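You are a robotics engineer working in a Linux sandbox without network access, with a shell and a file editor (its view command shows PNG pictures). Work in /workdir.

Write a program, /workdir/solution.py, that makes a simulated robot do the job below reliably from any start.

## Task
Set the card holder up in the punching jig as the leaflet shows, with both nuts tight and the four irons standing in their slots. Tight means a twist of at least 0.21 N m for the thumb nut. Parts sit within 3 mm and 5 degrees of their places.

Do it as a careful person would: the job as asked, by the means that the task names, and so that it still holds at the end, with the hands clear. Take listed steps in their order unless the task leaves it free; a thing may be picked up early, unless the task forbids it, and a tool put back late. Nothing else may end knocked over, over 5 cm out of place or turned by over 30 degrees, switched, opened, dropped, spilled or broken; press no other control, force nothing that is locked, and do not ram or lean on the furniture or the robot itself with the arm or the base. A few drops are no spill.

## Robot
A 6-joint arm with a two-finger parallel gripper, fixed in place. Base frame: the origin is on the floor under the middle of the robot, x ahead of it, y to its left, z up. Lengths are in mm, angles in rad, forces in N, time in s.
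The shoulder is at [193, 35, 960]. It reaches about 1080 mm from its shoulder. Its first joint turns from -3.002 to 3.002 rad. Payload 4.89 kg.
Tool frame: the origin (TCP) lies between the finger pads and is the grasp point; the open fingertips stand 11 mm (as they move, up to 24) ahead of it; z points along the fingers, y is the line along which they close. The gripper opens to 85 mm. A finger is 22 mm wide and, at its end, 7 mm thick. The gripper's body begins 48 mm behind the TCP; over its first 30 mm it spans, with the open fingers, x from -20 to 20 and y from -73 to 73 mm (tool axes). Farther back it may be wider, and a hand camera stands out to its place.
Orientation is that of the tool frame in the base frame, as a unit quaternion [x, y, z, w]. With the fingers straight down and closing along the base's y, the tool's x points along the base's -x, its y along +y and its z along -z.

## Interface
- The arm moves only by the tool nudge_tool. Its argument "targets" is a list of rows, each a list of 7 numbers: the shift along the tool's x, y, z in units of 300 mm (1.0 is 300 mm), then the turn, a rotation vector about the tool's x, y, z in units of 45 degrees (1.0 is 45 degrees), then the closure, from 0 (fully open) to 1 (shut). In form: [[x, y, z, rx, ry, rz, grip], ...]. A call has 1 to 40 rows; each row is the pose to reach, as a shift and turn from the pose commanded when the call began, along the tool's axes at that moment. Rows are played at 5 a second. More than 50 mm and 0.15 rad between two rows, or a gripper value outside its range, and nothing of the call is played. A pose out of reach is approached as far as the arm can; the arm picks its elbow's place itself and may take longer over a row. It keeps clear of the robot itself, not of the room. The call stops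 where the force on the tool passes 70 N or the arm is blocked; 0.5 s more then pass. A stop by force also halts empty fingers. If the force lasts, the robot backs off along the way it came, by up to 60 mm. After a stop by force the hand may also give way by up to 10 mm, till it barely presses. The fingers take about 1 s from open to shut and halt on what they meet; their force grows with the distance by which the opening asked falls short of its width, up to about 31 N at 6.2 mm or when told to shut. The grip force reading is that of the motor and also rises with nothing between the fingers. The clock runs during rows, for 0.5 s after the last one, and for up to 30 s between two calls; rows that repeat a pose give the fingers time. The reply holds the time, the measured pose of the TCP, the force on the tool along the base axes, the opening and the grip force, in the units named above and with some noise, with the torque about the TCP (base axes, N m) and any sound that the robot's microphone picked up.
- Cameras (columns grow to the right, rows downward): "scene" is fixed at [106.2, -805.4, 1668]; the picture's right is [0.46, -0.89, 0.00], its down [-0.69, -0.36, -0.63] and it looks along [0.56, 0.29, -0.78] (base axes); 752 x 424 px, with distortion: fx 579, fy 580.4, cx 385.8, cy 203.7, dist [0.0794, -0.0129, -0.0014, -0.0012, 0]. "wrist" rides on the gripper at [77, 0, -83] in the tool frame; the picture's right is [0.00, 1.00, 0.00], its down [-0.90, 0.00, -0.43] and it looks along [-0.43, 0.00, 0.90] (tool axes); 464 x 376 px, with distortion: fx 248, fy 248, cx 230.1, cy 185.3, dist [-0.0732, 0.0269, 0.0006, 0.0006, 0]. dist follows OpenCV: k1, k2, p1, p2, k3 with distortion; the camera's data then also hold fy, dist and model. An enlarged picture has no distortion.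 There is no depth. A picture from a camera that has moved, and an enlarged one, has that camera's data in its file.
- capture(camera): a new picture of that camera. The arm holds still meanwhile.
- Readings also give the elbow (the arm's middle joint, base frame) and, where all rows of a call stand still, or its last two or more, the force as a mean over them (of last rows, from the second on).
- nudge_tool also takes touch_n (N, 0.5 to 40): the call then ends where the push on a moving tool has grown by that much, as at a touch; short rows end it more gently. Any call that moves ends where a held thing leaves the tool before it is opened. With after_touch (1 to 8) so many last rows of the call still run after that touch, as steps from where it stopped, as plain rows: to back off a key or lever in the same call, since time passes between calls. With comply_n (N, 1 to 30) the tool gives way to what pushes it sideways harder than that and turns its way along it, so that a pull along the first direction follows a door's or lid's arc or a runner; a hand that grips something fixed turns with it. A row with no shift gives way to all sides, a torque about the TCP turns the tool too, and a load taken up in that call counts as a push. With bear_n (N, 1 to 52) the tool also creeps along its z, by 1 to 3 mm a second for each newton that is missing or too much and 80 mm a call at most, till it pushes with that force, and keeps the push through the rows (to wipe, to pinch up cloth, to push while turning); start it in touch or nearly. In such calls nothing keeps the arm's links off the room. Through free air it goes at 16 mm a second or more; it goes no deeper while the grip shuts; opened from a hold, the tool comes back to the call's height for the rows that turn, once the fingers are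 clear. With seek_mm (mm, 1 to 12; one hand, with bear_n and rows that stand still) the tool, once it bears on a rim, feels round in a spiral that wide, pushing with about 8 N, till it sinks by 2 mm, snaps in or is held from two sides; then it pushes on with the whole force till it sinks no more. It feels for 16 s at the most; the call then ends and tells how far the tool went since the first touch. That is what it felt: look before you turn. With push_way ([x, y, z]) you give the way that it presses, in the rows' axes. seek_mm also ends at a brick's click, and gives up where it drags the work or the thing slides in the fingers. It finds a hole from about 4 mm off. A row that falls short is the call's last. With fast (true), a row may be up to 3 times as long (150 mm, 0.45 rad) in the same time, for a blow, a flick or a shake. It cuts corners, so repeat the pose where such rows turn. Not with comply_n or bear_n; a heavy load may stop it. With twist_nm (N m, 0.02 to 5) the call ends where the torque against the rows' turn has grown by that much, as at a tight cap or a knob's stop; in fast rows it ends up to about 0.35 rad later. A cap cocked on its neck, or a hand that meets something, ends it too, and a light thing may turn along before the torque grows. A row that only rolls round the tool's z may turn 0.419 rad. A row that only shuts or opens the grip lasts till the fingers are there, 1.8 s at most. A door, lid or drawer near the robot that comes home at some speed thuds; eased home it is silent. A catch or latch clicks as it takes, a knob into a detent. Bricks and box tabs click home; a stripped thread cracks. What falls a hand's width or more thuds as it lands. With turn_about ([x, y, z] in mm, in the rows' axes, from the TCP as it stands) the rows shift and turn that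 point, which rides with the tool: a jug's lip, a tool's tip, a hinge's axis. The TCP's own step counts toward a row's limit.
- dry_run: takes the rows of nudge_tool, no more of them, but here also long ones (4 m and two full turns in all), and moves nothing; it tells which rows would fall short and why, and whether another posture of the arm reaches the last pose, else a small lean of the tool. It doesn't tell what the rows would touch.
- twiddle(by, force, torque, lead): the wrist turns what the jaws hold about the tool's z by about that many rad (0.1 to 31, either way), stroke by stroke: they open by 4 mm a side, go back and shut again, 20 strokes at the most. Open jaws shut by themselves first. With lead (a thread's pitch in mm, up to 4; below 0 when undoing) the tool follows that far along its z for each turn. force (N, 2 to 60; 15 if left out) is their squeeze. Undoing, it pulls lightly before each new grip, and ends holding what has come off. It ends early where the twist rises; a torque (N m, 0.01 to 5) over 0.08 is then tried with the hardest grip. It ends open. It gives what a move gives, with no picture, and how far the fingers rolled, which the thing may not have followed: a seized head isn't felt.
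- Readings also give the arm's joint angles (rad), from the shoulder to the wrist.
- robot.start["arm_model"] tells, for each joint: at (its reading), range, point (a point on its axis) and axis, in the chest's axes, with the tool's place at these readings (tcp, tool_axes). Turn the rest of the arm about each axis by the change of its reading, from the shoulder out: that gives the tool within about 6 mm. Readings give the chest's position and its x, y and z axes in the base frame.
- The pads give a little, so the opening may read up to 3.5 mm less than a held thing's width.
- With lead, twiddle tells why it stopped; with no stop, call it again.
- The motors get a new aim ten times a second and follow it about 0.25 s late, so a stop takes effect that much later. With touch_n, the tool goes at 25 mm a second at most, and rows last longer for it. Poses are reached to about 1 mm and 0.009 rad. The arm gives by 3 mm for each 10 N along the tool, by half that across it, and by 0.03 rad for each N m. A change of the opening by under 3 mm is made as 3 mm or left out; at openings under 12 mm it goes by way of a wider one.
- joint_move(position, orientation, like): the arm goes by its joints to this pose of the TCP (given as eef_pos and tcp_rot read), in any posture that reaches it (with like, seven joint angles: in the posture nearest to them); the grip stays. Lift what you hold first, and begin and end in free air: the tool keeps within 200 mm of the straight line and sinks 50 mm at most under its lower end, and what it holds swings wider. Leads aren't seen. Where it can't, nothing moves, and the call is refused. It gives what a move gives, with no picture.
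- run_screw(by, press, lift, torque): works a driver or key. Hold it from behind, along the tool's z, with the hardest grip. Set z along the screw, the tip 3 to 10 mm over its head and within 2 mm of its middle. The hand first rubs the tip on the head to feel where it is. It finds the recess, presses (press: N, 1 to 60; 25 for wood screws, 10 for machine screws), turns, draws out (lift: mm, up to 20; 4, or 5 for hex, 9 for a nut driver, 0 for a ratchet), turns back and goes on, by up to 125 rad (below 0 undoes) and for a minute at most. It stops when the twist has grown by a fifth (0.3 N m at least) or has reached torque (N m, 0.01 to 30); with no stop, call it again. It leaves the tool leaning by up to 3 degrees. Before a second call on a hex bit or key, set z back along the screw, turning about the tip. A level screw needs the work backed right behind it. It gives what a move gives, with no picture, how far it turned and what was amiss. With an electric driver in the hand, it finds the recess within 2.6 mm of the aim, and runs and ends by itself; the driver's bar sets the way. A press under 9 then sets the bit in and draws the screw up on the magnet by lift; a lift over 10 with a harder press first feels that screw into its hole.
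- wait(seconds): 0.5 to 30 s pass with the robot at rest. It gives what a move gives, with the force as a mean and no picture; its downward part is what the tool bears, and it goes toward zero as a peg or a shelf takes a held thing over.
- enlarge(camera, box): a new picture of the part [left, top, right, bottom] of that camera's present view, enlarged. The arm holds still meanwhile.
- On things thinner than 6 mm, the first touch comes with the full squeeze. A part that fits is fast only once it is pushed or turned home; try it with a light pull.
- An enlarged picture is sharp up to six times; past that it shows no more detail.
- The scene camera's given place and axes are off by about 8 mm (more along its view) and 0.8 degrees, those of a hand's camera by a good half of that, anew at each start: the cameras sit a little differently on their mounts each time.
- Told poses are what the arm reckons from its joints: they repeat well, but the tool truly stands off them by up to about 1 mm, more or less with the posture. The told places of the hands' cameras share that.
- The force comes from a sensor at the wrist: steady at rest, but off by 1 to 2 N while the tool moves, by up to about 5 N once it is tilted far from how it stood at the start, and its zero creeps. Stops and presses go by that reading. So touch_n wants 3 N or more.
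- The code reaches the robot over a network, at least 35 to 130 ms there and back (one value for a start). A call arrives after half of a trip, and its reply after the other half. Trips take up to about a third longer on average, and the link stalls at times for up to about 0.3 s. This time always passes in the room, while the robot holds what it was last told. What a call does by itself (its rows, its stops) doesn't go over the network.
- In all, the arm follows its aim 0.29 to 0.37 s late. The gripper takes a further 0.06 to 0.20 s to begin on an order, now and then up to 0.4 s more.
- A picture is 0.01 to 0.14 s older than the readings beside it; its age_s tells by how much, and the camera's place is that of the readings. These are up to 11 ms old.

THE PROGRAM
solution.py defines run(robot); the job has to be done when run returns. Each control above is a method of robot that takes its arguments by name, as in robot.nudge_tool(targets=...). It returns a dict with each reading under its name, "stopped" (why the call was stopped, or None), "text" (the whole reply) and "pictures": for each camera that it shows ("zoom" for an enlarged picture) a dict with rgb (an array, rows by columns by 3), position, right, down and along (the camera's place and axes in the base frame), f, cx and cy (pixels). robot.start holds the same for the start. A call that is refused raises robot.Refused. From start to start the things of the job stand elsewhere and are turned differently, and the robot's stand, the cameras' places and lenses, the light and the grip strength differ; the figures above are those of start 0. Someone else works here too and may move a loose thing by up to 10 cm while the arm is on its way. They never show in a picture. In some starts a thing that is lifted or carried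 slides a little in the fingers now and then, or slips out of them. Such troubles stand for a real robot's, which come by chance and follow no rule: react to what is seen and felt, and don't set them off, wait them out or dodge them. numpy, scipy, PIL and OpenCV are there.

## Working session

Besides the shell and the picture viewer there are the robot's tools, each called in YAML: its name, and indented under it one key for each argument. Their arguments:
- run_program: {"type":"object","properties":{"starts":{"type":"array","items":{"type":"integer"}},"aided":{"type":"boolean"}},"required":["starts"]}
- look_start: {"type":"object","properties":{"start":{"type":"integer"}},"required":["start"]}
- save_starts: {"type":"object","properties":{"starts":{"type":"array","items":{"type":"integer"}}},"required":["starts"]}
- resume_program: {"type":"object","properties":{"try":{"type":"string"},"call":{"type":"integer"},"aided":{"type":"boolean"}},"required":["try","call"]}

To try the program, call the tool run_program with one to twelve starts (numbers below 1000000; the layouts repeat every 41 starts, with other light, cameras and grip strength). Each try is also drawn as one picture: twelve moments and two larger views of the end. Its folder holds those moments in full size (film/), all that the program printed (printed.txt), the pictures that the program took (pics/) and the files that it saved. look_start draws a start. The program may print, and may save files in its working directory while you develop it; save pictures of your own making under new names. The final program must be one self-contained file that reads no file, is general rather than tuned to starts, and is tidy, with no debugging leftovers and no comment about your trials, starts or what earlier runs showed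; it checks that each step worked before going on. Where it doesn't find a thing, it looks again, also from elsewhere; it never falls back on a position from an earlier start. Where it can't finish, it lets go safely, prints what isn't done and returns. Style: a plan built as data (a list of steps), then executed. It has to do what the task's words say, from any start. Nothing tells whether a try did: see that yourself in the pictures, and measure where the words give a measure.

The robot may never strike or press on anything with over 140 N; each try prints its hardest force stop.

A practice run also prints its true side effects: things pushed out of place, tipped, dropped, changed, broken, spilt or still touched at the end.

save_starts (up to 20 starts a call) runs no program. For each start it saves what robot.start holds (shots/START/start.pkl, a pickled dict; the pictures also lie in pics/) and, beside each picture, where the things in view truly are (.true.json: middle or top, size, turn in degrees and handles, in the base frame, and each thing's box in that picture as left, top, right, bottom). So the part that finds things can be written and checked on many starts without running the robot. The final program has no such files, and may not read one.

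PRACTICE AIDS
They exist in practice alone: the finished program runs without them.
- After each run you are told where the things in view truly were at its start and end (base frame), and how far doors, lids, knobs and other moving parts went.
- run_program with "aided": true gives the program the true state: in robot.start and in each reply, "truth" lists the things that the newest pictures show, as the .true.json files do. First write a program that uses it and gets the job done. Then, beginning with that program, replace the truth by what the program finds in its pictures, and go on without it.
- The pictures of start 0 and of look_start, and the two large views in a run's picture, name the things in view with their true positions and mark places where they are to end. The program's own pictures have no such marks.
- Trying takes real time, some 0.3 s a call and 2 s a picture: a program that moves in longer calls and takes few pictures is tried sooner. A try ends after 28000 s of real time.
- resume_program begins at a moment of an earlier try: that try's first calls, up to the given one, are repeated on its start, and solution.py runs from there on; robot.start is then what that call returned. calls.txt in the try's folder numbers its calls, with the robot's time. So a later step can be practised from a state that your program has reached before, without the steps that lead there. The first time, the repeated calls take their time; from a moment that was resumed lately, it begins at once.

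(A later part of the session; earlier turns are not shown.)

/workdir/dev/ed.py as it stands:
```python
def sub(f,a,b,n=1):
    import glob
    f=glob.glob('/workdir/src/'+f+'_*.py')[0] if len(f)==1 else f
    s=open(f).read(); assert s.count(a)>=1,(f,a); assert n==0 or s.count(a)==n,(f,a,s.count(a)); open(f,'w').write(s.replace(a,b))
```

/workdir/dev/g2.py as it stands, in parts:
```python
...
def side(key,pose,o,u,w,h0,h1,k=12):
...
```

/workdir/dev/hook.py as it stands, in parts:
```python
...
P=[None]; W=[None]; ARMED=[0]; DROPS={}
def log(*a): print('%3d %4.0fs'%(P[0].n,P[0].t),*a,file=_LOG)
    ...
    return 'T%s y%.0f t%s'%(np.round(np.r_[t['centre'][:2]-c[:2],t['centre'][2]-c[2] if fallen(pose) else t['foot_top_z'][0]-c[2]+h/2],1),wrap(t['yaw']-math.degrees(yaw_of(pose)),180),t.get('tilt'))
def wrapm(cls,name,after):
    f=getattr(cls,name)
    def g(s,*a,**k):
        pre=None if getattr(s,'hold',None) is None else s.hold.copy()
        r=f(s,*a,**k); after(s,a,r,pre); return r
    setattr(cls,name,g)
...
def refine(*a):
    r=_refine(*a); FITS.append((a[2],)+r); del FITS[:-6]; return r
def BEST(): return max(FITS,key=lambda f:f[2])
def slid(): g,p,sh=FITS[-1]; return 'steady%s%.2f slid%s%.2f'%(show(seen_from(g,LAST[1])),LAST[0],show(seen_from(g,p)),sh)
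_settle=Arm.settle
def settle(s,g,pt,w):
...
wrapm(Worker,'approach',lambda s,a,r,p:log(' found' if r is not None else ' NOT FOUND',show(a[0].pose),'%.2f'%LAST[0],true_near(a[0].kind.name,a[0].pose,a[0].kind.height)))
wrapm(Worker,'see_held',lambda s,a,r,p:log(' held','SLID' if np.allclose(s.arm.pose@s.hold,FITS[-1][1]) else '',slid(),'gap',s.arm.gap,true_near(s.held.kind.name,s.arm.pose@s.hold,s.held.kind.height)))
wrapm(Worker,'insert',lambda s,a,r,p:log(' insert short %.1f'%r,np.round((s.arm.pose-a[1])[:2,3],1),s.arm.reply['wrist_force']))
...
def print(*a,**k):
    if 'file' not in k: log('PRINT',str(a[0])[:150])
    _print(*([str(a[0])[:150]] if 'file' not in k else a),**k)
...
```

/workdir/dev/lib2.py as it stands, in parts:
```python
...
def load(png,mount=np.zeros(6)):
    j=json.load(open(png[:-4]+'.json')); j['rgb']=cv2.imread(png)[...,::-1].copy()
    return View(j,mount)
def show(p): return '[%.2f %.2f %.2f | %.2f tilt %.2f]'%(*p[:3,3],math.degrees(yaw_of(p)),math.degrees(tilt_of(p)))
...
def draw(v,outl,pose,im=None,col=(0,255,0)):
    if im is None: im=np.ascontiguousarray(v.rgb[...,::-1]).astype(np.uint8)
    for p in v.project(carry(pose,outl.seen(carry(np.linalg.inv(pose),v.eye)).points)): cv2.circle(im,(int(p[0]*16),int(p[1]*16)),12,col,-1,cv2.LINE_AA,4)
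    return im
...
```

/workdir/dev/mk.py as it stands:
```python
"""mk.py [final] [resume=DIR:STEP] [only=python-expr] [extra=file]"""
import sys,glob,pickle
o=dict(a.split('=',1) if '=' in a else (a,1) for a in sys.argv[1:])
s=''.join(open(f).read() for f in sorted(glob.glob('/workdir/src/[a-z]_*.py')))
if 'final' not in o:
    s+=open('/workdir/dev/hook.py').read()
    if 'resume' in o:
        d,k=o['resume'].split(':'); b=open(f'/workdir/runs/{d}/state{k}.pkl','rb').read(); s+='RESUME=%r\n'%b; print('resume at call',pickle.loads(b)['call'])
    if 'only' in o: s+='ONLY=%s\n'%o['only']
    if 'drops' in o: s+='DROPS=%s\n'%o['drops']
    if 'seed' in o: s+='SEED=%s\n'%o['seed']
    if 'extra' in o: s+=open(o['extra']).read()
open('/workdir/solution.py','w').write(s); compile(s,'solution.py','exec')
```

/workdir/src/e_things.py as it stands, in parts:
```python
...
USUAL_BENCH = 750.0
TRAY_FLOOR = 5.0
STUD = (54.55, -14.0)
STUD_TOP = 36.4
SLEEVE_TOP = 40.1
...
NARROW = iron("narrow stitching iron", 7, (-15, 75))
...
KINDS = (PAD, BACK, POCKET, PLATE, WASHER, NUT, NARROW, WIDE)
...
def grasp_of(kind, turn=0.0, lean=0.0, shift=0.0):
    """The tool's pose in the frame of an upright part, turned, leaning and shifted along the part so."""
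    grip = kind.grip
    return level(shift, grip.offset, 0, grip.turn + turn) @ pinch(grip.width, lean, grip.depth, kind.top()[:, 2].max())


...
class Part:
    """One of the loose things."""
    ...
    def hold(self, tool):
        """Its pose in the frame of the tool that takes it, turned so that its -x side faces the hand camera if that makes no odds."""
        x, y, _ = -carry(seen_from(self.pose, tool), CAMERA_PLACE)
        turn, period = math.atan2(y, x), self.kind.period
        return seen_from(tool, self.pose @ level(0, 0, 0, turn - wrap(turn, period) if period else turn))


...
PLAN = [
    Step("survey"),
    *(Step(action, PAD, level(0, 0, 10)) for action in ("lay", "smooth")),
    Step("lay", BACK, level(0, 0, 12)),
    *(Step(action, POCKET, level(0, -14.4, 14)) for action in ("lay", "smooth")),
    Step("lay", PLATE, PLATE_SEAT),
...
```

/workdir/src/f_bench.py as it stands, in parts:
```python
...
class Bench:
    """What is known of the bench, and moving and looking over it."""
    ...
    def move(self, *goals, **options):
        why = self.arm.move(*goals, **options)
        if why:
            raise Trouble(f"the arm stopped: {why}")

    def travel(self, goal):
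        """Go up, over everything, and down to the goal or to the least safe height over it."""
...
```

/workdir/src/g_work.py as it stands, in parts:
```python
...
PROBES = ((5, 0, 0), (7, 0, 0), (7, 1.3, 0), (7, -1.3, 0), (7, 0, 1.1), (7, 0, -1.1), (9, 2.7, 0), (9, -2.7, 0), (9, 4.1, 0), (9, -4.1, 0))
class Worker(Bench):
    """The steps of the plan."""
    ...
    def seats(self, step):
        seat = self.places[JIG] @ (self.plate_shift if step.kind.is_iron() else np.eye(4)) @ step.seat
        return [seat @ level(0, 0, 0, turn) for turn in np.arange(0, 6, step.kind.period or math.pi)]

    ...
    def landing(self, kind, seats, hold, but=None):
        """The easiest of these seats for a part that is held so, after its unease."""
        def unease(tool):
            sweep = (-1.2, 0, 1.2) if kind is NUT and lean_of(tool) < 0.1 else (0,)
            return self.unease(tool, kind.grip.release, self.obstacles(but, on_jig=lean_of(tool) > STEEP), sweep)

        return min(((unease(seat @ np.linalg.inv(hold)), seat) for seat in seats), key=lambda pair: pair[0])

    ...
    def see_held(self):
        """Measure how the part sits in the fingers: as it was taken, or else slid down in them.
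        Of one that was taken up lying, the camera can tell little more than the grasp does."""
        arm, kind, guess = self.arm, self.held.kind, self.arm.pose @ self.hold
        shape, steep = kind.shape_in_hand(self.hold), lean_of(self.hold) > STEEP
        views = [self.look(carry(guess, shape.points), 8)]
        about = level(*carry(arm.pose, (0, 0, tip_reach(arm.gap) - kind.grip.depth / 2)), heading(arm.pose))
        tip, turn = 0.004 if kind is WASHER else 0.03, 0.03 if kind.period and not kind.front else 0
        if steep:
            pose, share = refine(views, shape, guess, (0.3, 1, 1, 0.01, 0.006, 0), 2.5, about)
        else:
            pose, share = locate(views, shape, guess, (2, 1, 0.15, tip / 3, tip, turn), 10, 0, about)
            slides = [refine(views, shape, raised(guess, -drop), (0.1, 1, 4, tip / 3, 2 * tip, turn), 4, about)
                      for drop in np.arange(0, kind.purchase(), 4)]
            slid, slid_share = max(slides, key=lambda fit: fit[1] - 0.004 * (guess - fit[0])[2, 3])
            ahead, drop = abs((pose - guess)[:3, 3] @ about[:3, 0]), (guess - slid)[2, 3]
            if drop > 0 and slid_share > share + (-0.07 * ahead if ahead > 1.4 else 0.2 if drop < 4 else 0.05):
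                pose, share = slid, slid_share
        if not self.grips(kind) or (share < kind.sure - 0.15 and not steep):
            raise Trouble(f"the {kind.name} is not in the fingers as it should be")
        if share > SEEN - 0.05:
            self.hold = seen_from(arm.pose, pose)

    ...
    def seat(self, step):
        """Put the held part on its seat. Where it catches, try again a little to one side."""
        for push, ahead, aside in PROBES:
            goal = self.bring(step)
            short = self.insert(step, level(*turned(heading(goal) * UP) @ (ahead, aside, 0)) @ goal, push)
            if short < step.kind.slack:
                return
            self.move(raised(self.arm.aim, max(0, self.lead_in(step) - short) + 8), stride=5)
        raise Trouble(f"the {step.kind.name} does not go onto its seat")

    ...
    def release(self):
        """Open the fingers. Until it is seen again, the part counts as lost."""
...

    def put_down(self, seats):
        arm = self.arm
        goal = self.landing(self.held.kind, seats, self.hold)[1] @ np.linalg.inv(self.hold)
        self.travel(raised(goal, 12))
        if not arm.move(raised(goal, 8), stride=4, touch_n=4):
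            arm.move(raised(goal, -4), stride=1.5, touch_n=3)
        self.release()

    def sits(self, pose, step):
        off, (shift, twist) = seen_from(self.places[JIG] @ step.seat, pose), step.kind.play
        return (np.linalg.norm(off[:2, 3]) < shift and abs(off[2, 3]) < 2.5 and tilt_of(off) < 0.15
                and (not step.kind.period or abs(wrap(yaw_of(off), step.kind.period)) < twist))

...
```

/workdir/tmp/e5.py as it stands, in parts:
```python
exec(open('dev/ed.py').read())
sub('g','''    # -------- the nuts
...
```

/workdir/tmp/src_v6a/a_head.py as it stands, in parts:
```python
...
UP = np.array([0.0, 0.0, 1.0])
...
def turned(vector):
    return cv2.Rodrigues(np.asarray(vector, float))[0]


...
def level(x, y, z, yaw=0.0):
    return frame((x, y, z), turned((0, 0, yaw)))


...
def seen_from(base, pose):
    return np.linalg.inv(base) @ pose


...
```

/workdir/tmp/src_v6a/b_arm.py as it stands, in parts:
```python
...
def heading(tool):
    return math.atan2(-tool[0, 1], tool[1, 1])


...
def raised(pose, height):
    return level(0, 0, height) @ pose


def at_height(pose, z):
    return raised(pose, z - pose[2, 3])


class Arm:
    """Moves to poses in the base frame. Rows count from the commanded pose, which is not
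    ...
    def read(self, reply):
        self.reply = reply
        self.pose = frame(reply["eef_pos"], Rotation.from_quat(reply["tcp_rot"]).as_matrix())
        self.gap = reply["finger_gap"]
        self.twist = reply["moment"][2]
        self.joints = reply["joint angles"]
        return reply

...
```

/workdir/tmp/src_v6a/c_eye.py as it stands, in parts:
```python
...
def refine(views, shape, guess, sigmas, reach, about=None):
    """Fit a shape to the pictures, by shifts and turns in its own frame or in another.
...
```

```bash
cd /workdir; cat > dev/z9.py <<'E'
exec(open('/workdir/dev/lib2.py').read())
R=pickle.load(open('tmp/held_a.pkl','rb'))
ims=[]
for key in sys.argv[1:]:
    r=next(r for r in R if '%s:%d'%(r['run'],r['n'])==key); kind=KINDS[r['kind']]; g=r['guess']; about=r['about']
    v=load(r['png'],r['mount']); views=[v]; shape=kind.front
    print(key,r['line'].strip())
    p,sh=r['steady'][0]; print('  steady',show(seen_from(g,p)),'%.2f'%sh)
    F=[]
    for d in np.arange(0,26,4):
        q,s=refine(views,shape,raised(g,-d),(.1,1,4,.01,.06,0),4,about); print('  ',d,show(seen_from(g,q)),'%.2f'%s); F.append((s,q))
    ims.append(np.vstack([cv2.resize(draw(v,shape,x),(464,376)) for x in (p,max(F,key=lambda f:f[0])[1])]))
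cv2.imwrite('tmp/z1.png',np.hstack(ims))
E
python3 dev/z9.py 049_start28:515 036_start82:423 049_start22:569 039_start86:370
```

```text
049_start28:515 515 1130s  held  steady[0.1 1.1 0.0 y0.0 t0.1]0.67 slid[0.0 1.1 0.1 y0.0 t0.1]0.67 gap 8.0 T[-1.3 -1.2  0.5] y-0 t0
  steady [6.96 0.35 0.65 | -0.02 tilt 3.70] 0.68
   0 [-0.02 0.67 -0.56 | -0.00 tilt 0.14] 0.67
   4 [-0.01 0.67 -0.58 | -0.00 tilt 0.14] 0.67
   8 [-0.26 0.95 -8.40 | -0.01 tilt 3.12] 0.36
   12 [-0.04 0.72 -10.68 | -0.02 tilt 3.66] 0.37
   16 [0.25 -0.22 -17.00 | -0.04 tilt 4.11] 0.22
   20 [0.14 0.15 -18.01 | -0.01 tilt 0.91] 0.15
   24 [-0.07 -1.17 -26.11 | 0.01 tilt 1.01] 0.29
036_start82:423 423 1026s  held  steady[7.3 1.1 0.0 y0.0 t0.4]0.98 slid[-0.6 0.4 -0.2 y-0.0 t2.6]0.44 gap 8.1 T[-1.2 -1.6 -0. ] y-1 t0
  steady [7.80 1.23 0.02 | 0.00 tilt 0.27] 0.98
   0 [-0.23 0.42 0.00 | -0.01 tilt 1.27] 0.28
   4 [0.28 -0.30 -5.50 | 0.01 tilt 1.79] 0.48
   8 [0.07 -0.29 -7.22 | 0.00 tilt 0.81] 0.52
   12 [-0.01 -0.18 -11.75 | -0.00 tilt 1.79] 0.40
   16 [0.18 -0.67 -17.25 | 0.01 tilt 2.81] 0.52
   20 [0.11 -0.38 -17.30 | 0.00 tilt 0.64] 0.37
   24 [0.26 -1.01 -21.42 | -0.00 tilt 1.14] 0.53
049_start22:569 569 1186s  held  steady[-0.9 -0.2 -0.0 y-0.0 t0.4]0.62 slid[0.0 -0.1 -1.0 y0.0 t0.0]0.62 gap 8.1 T[ 0.2 -0.2 -0.7] y0 t0
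  steady [-2.30 -0.06 -0.02 | 0.00 tilt 0.31] 0.62
   0 [0.17 0.12 -2.95 | -0.00 tilt 0.82] 0.62
   4 [0.11 0.11 -2.88 | -0.00 tilt 0.80] 0.62
   8 [0.06 0.11 -2.82 | -0.00 tilt 0.78] 0.62
   12 [-0.02 0.11 -5.08 | 0.00 tilt 0.27] 0.24
   16 [0.04 0.08 -7.09 | -0.00 tilt 1.06] 0.20
   20 [0.25 0.25 -24.28 | -0.00 tilt 2.28] 0.09
   24 [0.13 0.22 -24.25 | 0.00 tilt 0.78] 0.17
039_start86:370 370  912s  held  steady[2.5 0.7 0.0 y0.0 t1.7]0.52 slid[0.1 0.8 2.9 y0.0 t0.6]0.48 gap 8.0 T[-0.6 -0.6 -0.2] y-1 t0
  steady [2.23 0.29 0.01 | -0.00 tilt 2.18] 0.52
   0 [0.31 0.32 2.29 | -0.00 tilt 1.24] 0.48
   4 [0.22 0.32 2.39 | -0.00 tilt 1.20] 0.48
   8 [-0.43 0.31 -8.75 | 0.00 tilt 3.71] 0.16
   12 [-0.15 0.22 -9.22 | -0.00 tilt 2.48] 0.10
   16 [0.02 0.21 -9.45 | -0.00 tilt 2.38] 0.09
   20 [0.49 -0.20 -20.73 | -0.01 tilt 5.80] 0.12
   24 [-0.58 -0.61 -22.48 | -0.00 tilt 1.85] 0.35
```

View /workdir/tmp/z1.png

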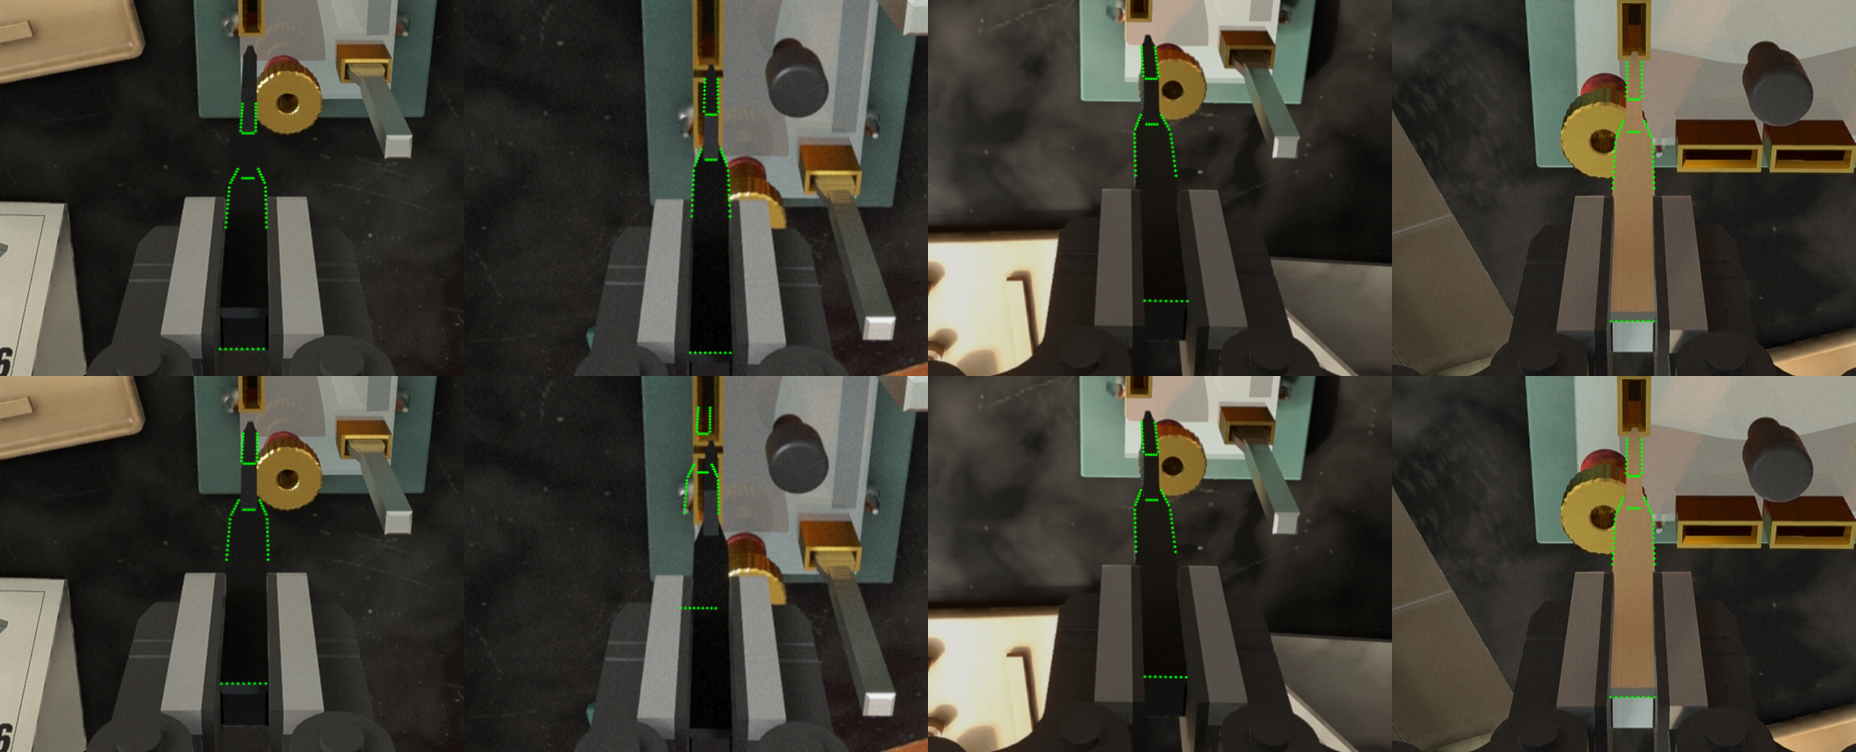

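```bash
cd /workdir; python3 - <<'E'
exec(open('dev/ed.py').read())
sub('g','''            if drop > 0 and slid_share > share + (-0.07 * ahead if ahead > 1.4 else 0.2 if drop < 4 else 0.05):
''','''            if drop > -1 and slid_share > share + (max(-0.25, -0.07 * ahead) if ahead > 1.4 else 0.2 if drop < 4 else 0.05):
''')
E
(timeout 570 python3 dev/z8.py b 2 0 > tmp/z8a.txt &  timeout 570 python3 dev/z8.py b 2 1 > tmp/z8b.txt; wait); cat tmp/z8a.txt tmp/z8b.txt
```

```text
BASE 039_start94 124 clear guide plate [ 1.3  1.4 -5.3] [-0.9, -0.6, -3.4] True 
BASE 046_start124 45 punching pad [ 1.6 -3.7 -4.3] [-0.5, -1.4, -2.0] True 
    046_start141 211 thumb nut 3.0 [-4.   0.4  3. ] 
punching pad 0 24
thumb nut 1 35
clear guide plate 0 46
BASE 036_start84 241 thumb nut [ 0.3 -6.  -5. ] [-0.1, 1.7, -0.2] True 
BASE 036_start98 77 punching pad [ 1.4 -1.1 -0.8] [-0.4, -0.1, -0.8] False 
BASE 039_start83 146 clear guide plate [ 4.9  0.9 -4.5] [-0.1, -1.5, -4.7] True 
BASE 039_start93 145 clear guide plate [-1.   2.4 -2.4] [-0.6, -0.3, -2.5] True 
BASE 049_start24 241 thumb nut [ 1.3  0.1 -2.8] [1.6, 0.1, 0.1] True 
BASE 049_start26 262 thumb nut [ 1.6 -1.2 -4. ] [-0.2, 0.1, 0.4] True 
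clear guide plate 0 46
thumb nut 0 27
punching pad 0 10
```

```bash
cd /workdir; python3 - <<'E'
exec(open('dev/ed.py').read())
sub('g','''    def put_down(self, seats):
        arm = self.arm
        goal = self.landing(self.held.kind, seats, self.hold)[1] @ np.linalg.inv(self.hold)
        self.travel(raised(goal, 12))
        if not arm.move(raised(goal, 8), stride=4, touch_n=4):
            arm.move(raised(goal, -4), stride=1.5, touch_n=3)
        self.release()
''','''    def put_down(self, seats):
        """Set the held part on the easiest of these seats. Where it meets a holder's rim, try again a little to one side."""
        arm = self.arm
        seated = self.landing(self.held.kind, seats, self.hold)[1] @ np.linalg.inv(self.hold)
        for goal in (moved_by(seated, ahead, aside) for _, ahead, aside in PROBES[1:]):
            self.travel(raised(goal, 12))
            if not arm.move(raised(goal, 8), stride=4, touch_n=4):
                arm.move(raised(goal, -4), stride=1.5, touch_n=3)
            if arm.lost_at is not None or arm.pose[2, 3] < goal[2, 3] + HOLDER_DEPTH - 2:
                break
        self.release()
''')
sub('g',"level(*turned(heading(goal) * UP) @ (ahead, aside, 0)) @ goal, push)","moved_by(goal, ahead, aside), push)")
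sub('b','''def at_height(pose, z):''','''def moved_by(tool, ahead, aside):
    return level(*turned(heading(tool) * UP) @ (ahead, aside, 0)) @ tool


def at_height(pose, z):''')
sub('e','''TRAY_FLOOR = 5.0
''','''TRAY_FLOOR = 5.0
HOLDER_DEPTH = 27.0
''')
E
cat dev/y5.py; for r in 046 049; do python3 dev/y5.py $r; done
```

```text
import pickle,sys,glob,numpy as np,math
def last(run):
    f=open(f'{run}/truth.pkl','rb'); L=[]
    while True:
        try: L.append(pickle.load(f))
        except EOFError: break
    return L
for run in sorted(sum([glob.glob(f'/workdir/runs/{r}_start*') for r in sys.argv[1:]],[])):
    L=last(run); jig=[t for n,T in L for t in T if t['name']=='punching jig'][-1]
    a=math.radians(jig['yaw']); R=np.array([[math.cos(a),math.sin(a)],[-math.sin(a),math.cos(a)]])
    out={}
    for n,T in L[-3:]:
        for t in T:
            if 'stitching' in t['name']:
                p=R@(np.array(t['centre'][:2])-jig['centre'][:2])
                seats=[(s*45.5,19) if 'narrow' in t['name'] else (s*16,-28) for s in(-1,1)]
                s=min(seats,key=lambda s:np.linalg.norm(p-s)); d=p-s
                if np.linalg.norm(d)<15: out[s]='(%.1f %.1f t%s)'%(*d,t.get('tilt'))
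    print(run[-12:],*[out[k] for k in sorted(out)])
if len(sys.argv)==2: print([t for t in L[-1][1] if 'stitching' in t['name']][0])
046_start124 (-0.5 1.0 t1) (1.0 2.0 t2) (-0.0 2.0 t1) (-0.5 1.0 t1)
046_start127 (2.5 -0.8 t2) (0.1 -2.5 t3) (1.0 0.1 t1) (1.5 -1.3 t1)
046_start132 (-1.5 0.0 t1) (-1.0 1.0 t1) (-1.0 1.0 t1) (1.5 -0.0 t3)
046_start133 (-0.5 1.0 t1) (0.0 1.0 t1) (-0.0 2.0 t2) (-1.5 -0.0 t2)
046_start138 (-0.5 0.0 t2) (1.0 1.0 t1) (1.0 1.0 t1) (-0.5 -0.0 t1)
046_start140 (-0.6 -0.7 t1) (0.6 0.7 t2) (0.2 0.4 t1) (-0.1 -0.4 t1)
046_start141 (-0.5 0.0 t1) (0.0 1.0 t1) (-0.0 1.0 t1) (-0.5 -0.0 t1)
/046_start86 (1.9 0.4 t1) (1.0 1.3 t1) (0.4 1.2 t1) (1.2 -0.5 t1)
{'name': 'narrow stitching iron', 'centre': [689.0, -348.0, 828.0], 'size': [14.0, 8.0, 105.0], 'yaw': -99.0, 'tilt': 1, 'foot_top_z': [776.0, 881.0]}
/049_start22 (0.1 -0.9 t1) (0.2 0.2 t1) (0.4 1.2 t1) (1.0 0.5 t1)
/049_start24 (-0.5 0.0 t1) (0.0 -1.0 t1) (-0.0 -1.0 t2) (-0.5 -0.0 t1)
/049_start26 (-0.5 -1.1 t1) (0.3 -8.3 t1)
/049_start28 (-0.7 -1.5 t1) (0.9 0.6 t1) (1.5 0.8 t1) (-0.3 -0.0 t1)
{'name': 'narrow stitching iron', 'centre': [709.0, -318.0, 828.0], 'size': [14.0, 8.0, 105.0], 'yaw': -101.0, 'tilt': 1, 'foot_top_z': [776.0, 881.0]}
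```

```bash
cd /workdir; cat > tmp/x_held.py <<'E'
_init2=Bench.__init__
def init2(s,robot):
    _init2(s,robot); I=np.eye(4)
    s.held=next(p for p in s.loose if p.kind is NARROW); s.loose.remove(s.held); s.hold=Part(NARROW,I,I).hold(grasp_of(NARROW,0)); s.arm.opening=0; P[0].n=465
Bench.__init__=init2
E
cat >> dev/hook.py <<'E'
SLIDES={}; CUR=[0]; _pick=Worker.pick
def pick(s,part,tool):
    d=SLIDES.pop(CUR[0],0)
    if isinstance(d,tuple): d=float(np.random.default_rng([CUR[0],SEED,int(abs(s.lens_tool[0,3]*10)),int(abs(P[0].start['pictures']['wrist']['f']*100))]).uniform(*d))
    _pick(s,part,raised(tool,d))
    if d: s.hold=level(0,0,-d)@s.hold; log('SLIDE injected %.1f'%d)
Worker.pick=pick
_perform3=Worker.perform
def perform3(s,step): CUR[0]=PLAN.index(step); return _perform3(s,step)
Worker.perform=perform3
E
python3 - <<'E'
s=open('/workdir/dev/mk.py').read()
s=s.replace("    if 'seed' in o:","    if 'slides' in o: s+='SLIDES=%s\\n'%o['slides']\n    if 'seed' in o:")
open('/workdir/dev/mk.py','w').write(s)
s=open('/workdir/dev/hook.py').read()
old=s[s.index("def slid():"):s.index("_settle=Arm.settle")]
s=s.replace(old,"def slid(s): return 'steady %.2f'%LAST[0]+' drop %.1f'%(s.hold[2,3]-PRE[0][2,3])+' ahead %.1f'%(s.hold[0,3]-PRE[0][0,3])+' best %.2f'%max([f[2] for f in FITS if np.allclose(f[1],s.arm.pose@s.hold)] or [-1])\n")
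s=s.replace("del FITS[:-6]","del FITS[:-14]").replace("def BEST(): return max(FITS,key","def BEST(): return max(FITS[-6:],key")
s=s.replace("log(' held','SLID' if np.allclose(s.arm.pose@s.hold,FITS[-1][1]) else '',slid(),","log(' held','' if np.allclose(s.arm.pose@s.hold,LAST[1]) else 'SLID',slid(s),")
s=s.replace("        r=f(s,*a,**k); after","        PRE[0]=pre if name=='see_held' else PRE[0]\n        r=f(s,*a,**k); after").replace("def wrapm(","PRE=[None]\ndef wrapm(")
open('/workdir/dev/hook.py','w').write(s)
E
python3 dev/mk.py resume=049_start26:21 extra=tmp/x_held.py
```

```text
resume at call 452
```

resume_program:
  try: "049_start26"
  call: 465
  aided: true

```text
start 26: the program ran to its end; ended at 1144 s after 100 calls; force stops 0; side effects: none; picture: runs/050_start26/film.png
truly, at the start (base frame, mm): punching jig middle [632.0, 281.0, 775.0], turned 54.0 degrees; punching pad middle [250.0, 622.0, 760.0], turned -34.0 degrees; tan back panel middle [351.0, 548.0, 764.0], turned -38.0 degrees; brown pocket panel middle [452.0, 475.0, 764.0], turned -33.0 degrees; clear guide plate middle [721.0, 136.0, 779.0], turned -46.0 degrees; fibre washer middle [636.0, 117.0, 765.0], turned -46.0 degrees; fibre washer middle [670.0, 80.0, 765.0], turned -46.0 degrees; narrow stitching iron middle [764.0, -24.0, 807.0], turned -46.0 degrees; narrow stitching iron middle [702.0, 42.0, 807.0], turned -46.0 degrees; wide stitching iron middle [795.0, -56.0, 807.0], turned -46.0 degrees; wide stitching iron middle [733.0, 9.0, 807.0], turned -46.0 degrees; thumb nut middle [807.0, 53.0, 770.0], turned -46.0 degrees; thumb nut middle [849.0, 9.0, 770.0], turned -46.0 degrees; iron tray middle [748.0, 65.0, 765.0], turned -46.0 degrees
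truly, at the end (base frame, mm): punching jig middle [632.0, 281.0, 775.0], turned 53.0 degrees; punching pad middle [633.0, 281.0, 769.0], turned -127.0 degrees; tan back panel middle [633.0, 281.0, 775.0], turned 54.0 degrees; brown pocket panel middle [644.0, 273.0, 777.0], turned 53.0 degrees; clear guide plate middle [633.0, 281.0, 798.0], turned 53.0 degrees; fibre washer middle [676.0, 317.0, 785.0], turned -65.0 degrees; narrow stitching iron middle [644.0, 328.0, 828.0], turned -37.0 degrees; narrow stitching iron middle [590.0, 255.0, 828.0], turned -37.0 degrees; wide stitching iron middle [664.0, 278.0, 830.0], turned 53.0 degrees; wide stitching iron middle [647.0, 251.0, 830.0], turned 53.0 degrees; thumb nut middle [611.0, 229.0, 803.0], turned -62.0 degrees; thumb nut middle [676.0, 317.0, 803.0], turned -60.0 degrees; iron tray middle [742.0, 59.0, 765.0], turned -47.0 degrees; punching leaflet middle [977.0, 119.0, 883.0], turned -57.0 degrees; pencil middle [893.0, 485.0, 754.0], turned -131.0 degrees; mallet middle [938.0, 378.0, 757.0], turned -132.0 degrees
stand the right narrow stitching iron: the narrow stitching iron does not sit in its place
stand the left wide stitching iron: the arm stopped: stopped in row 5: the held thing left the tool; the commanded pose is now the measured one
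```

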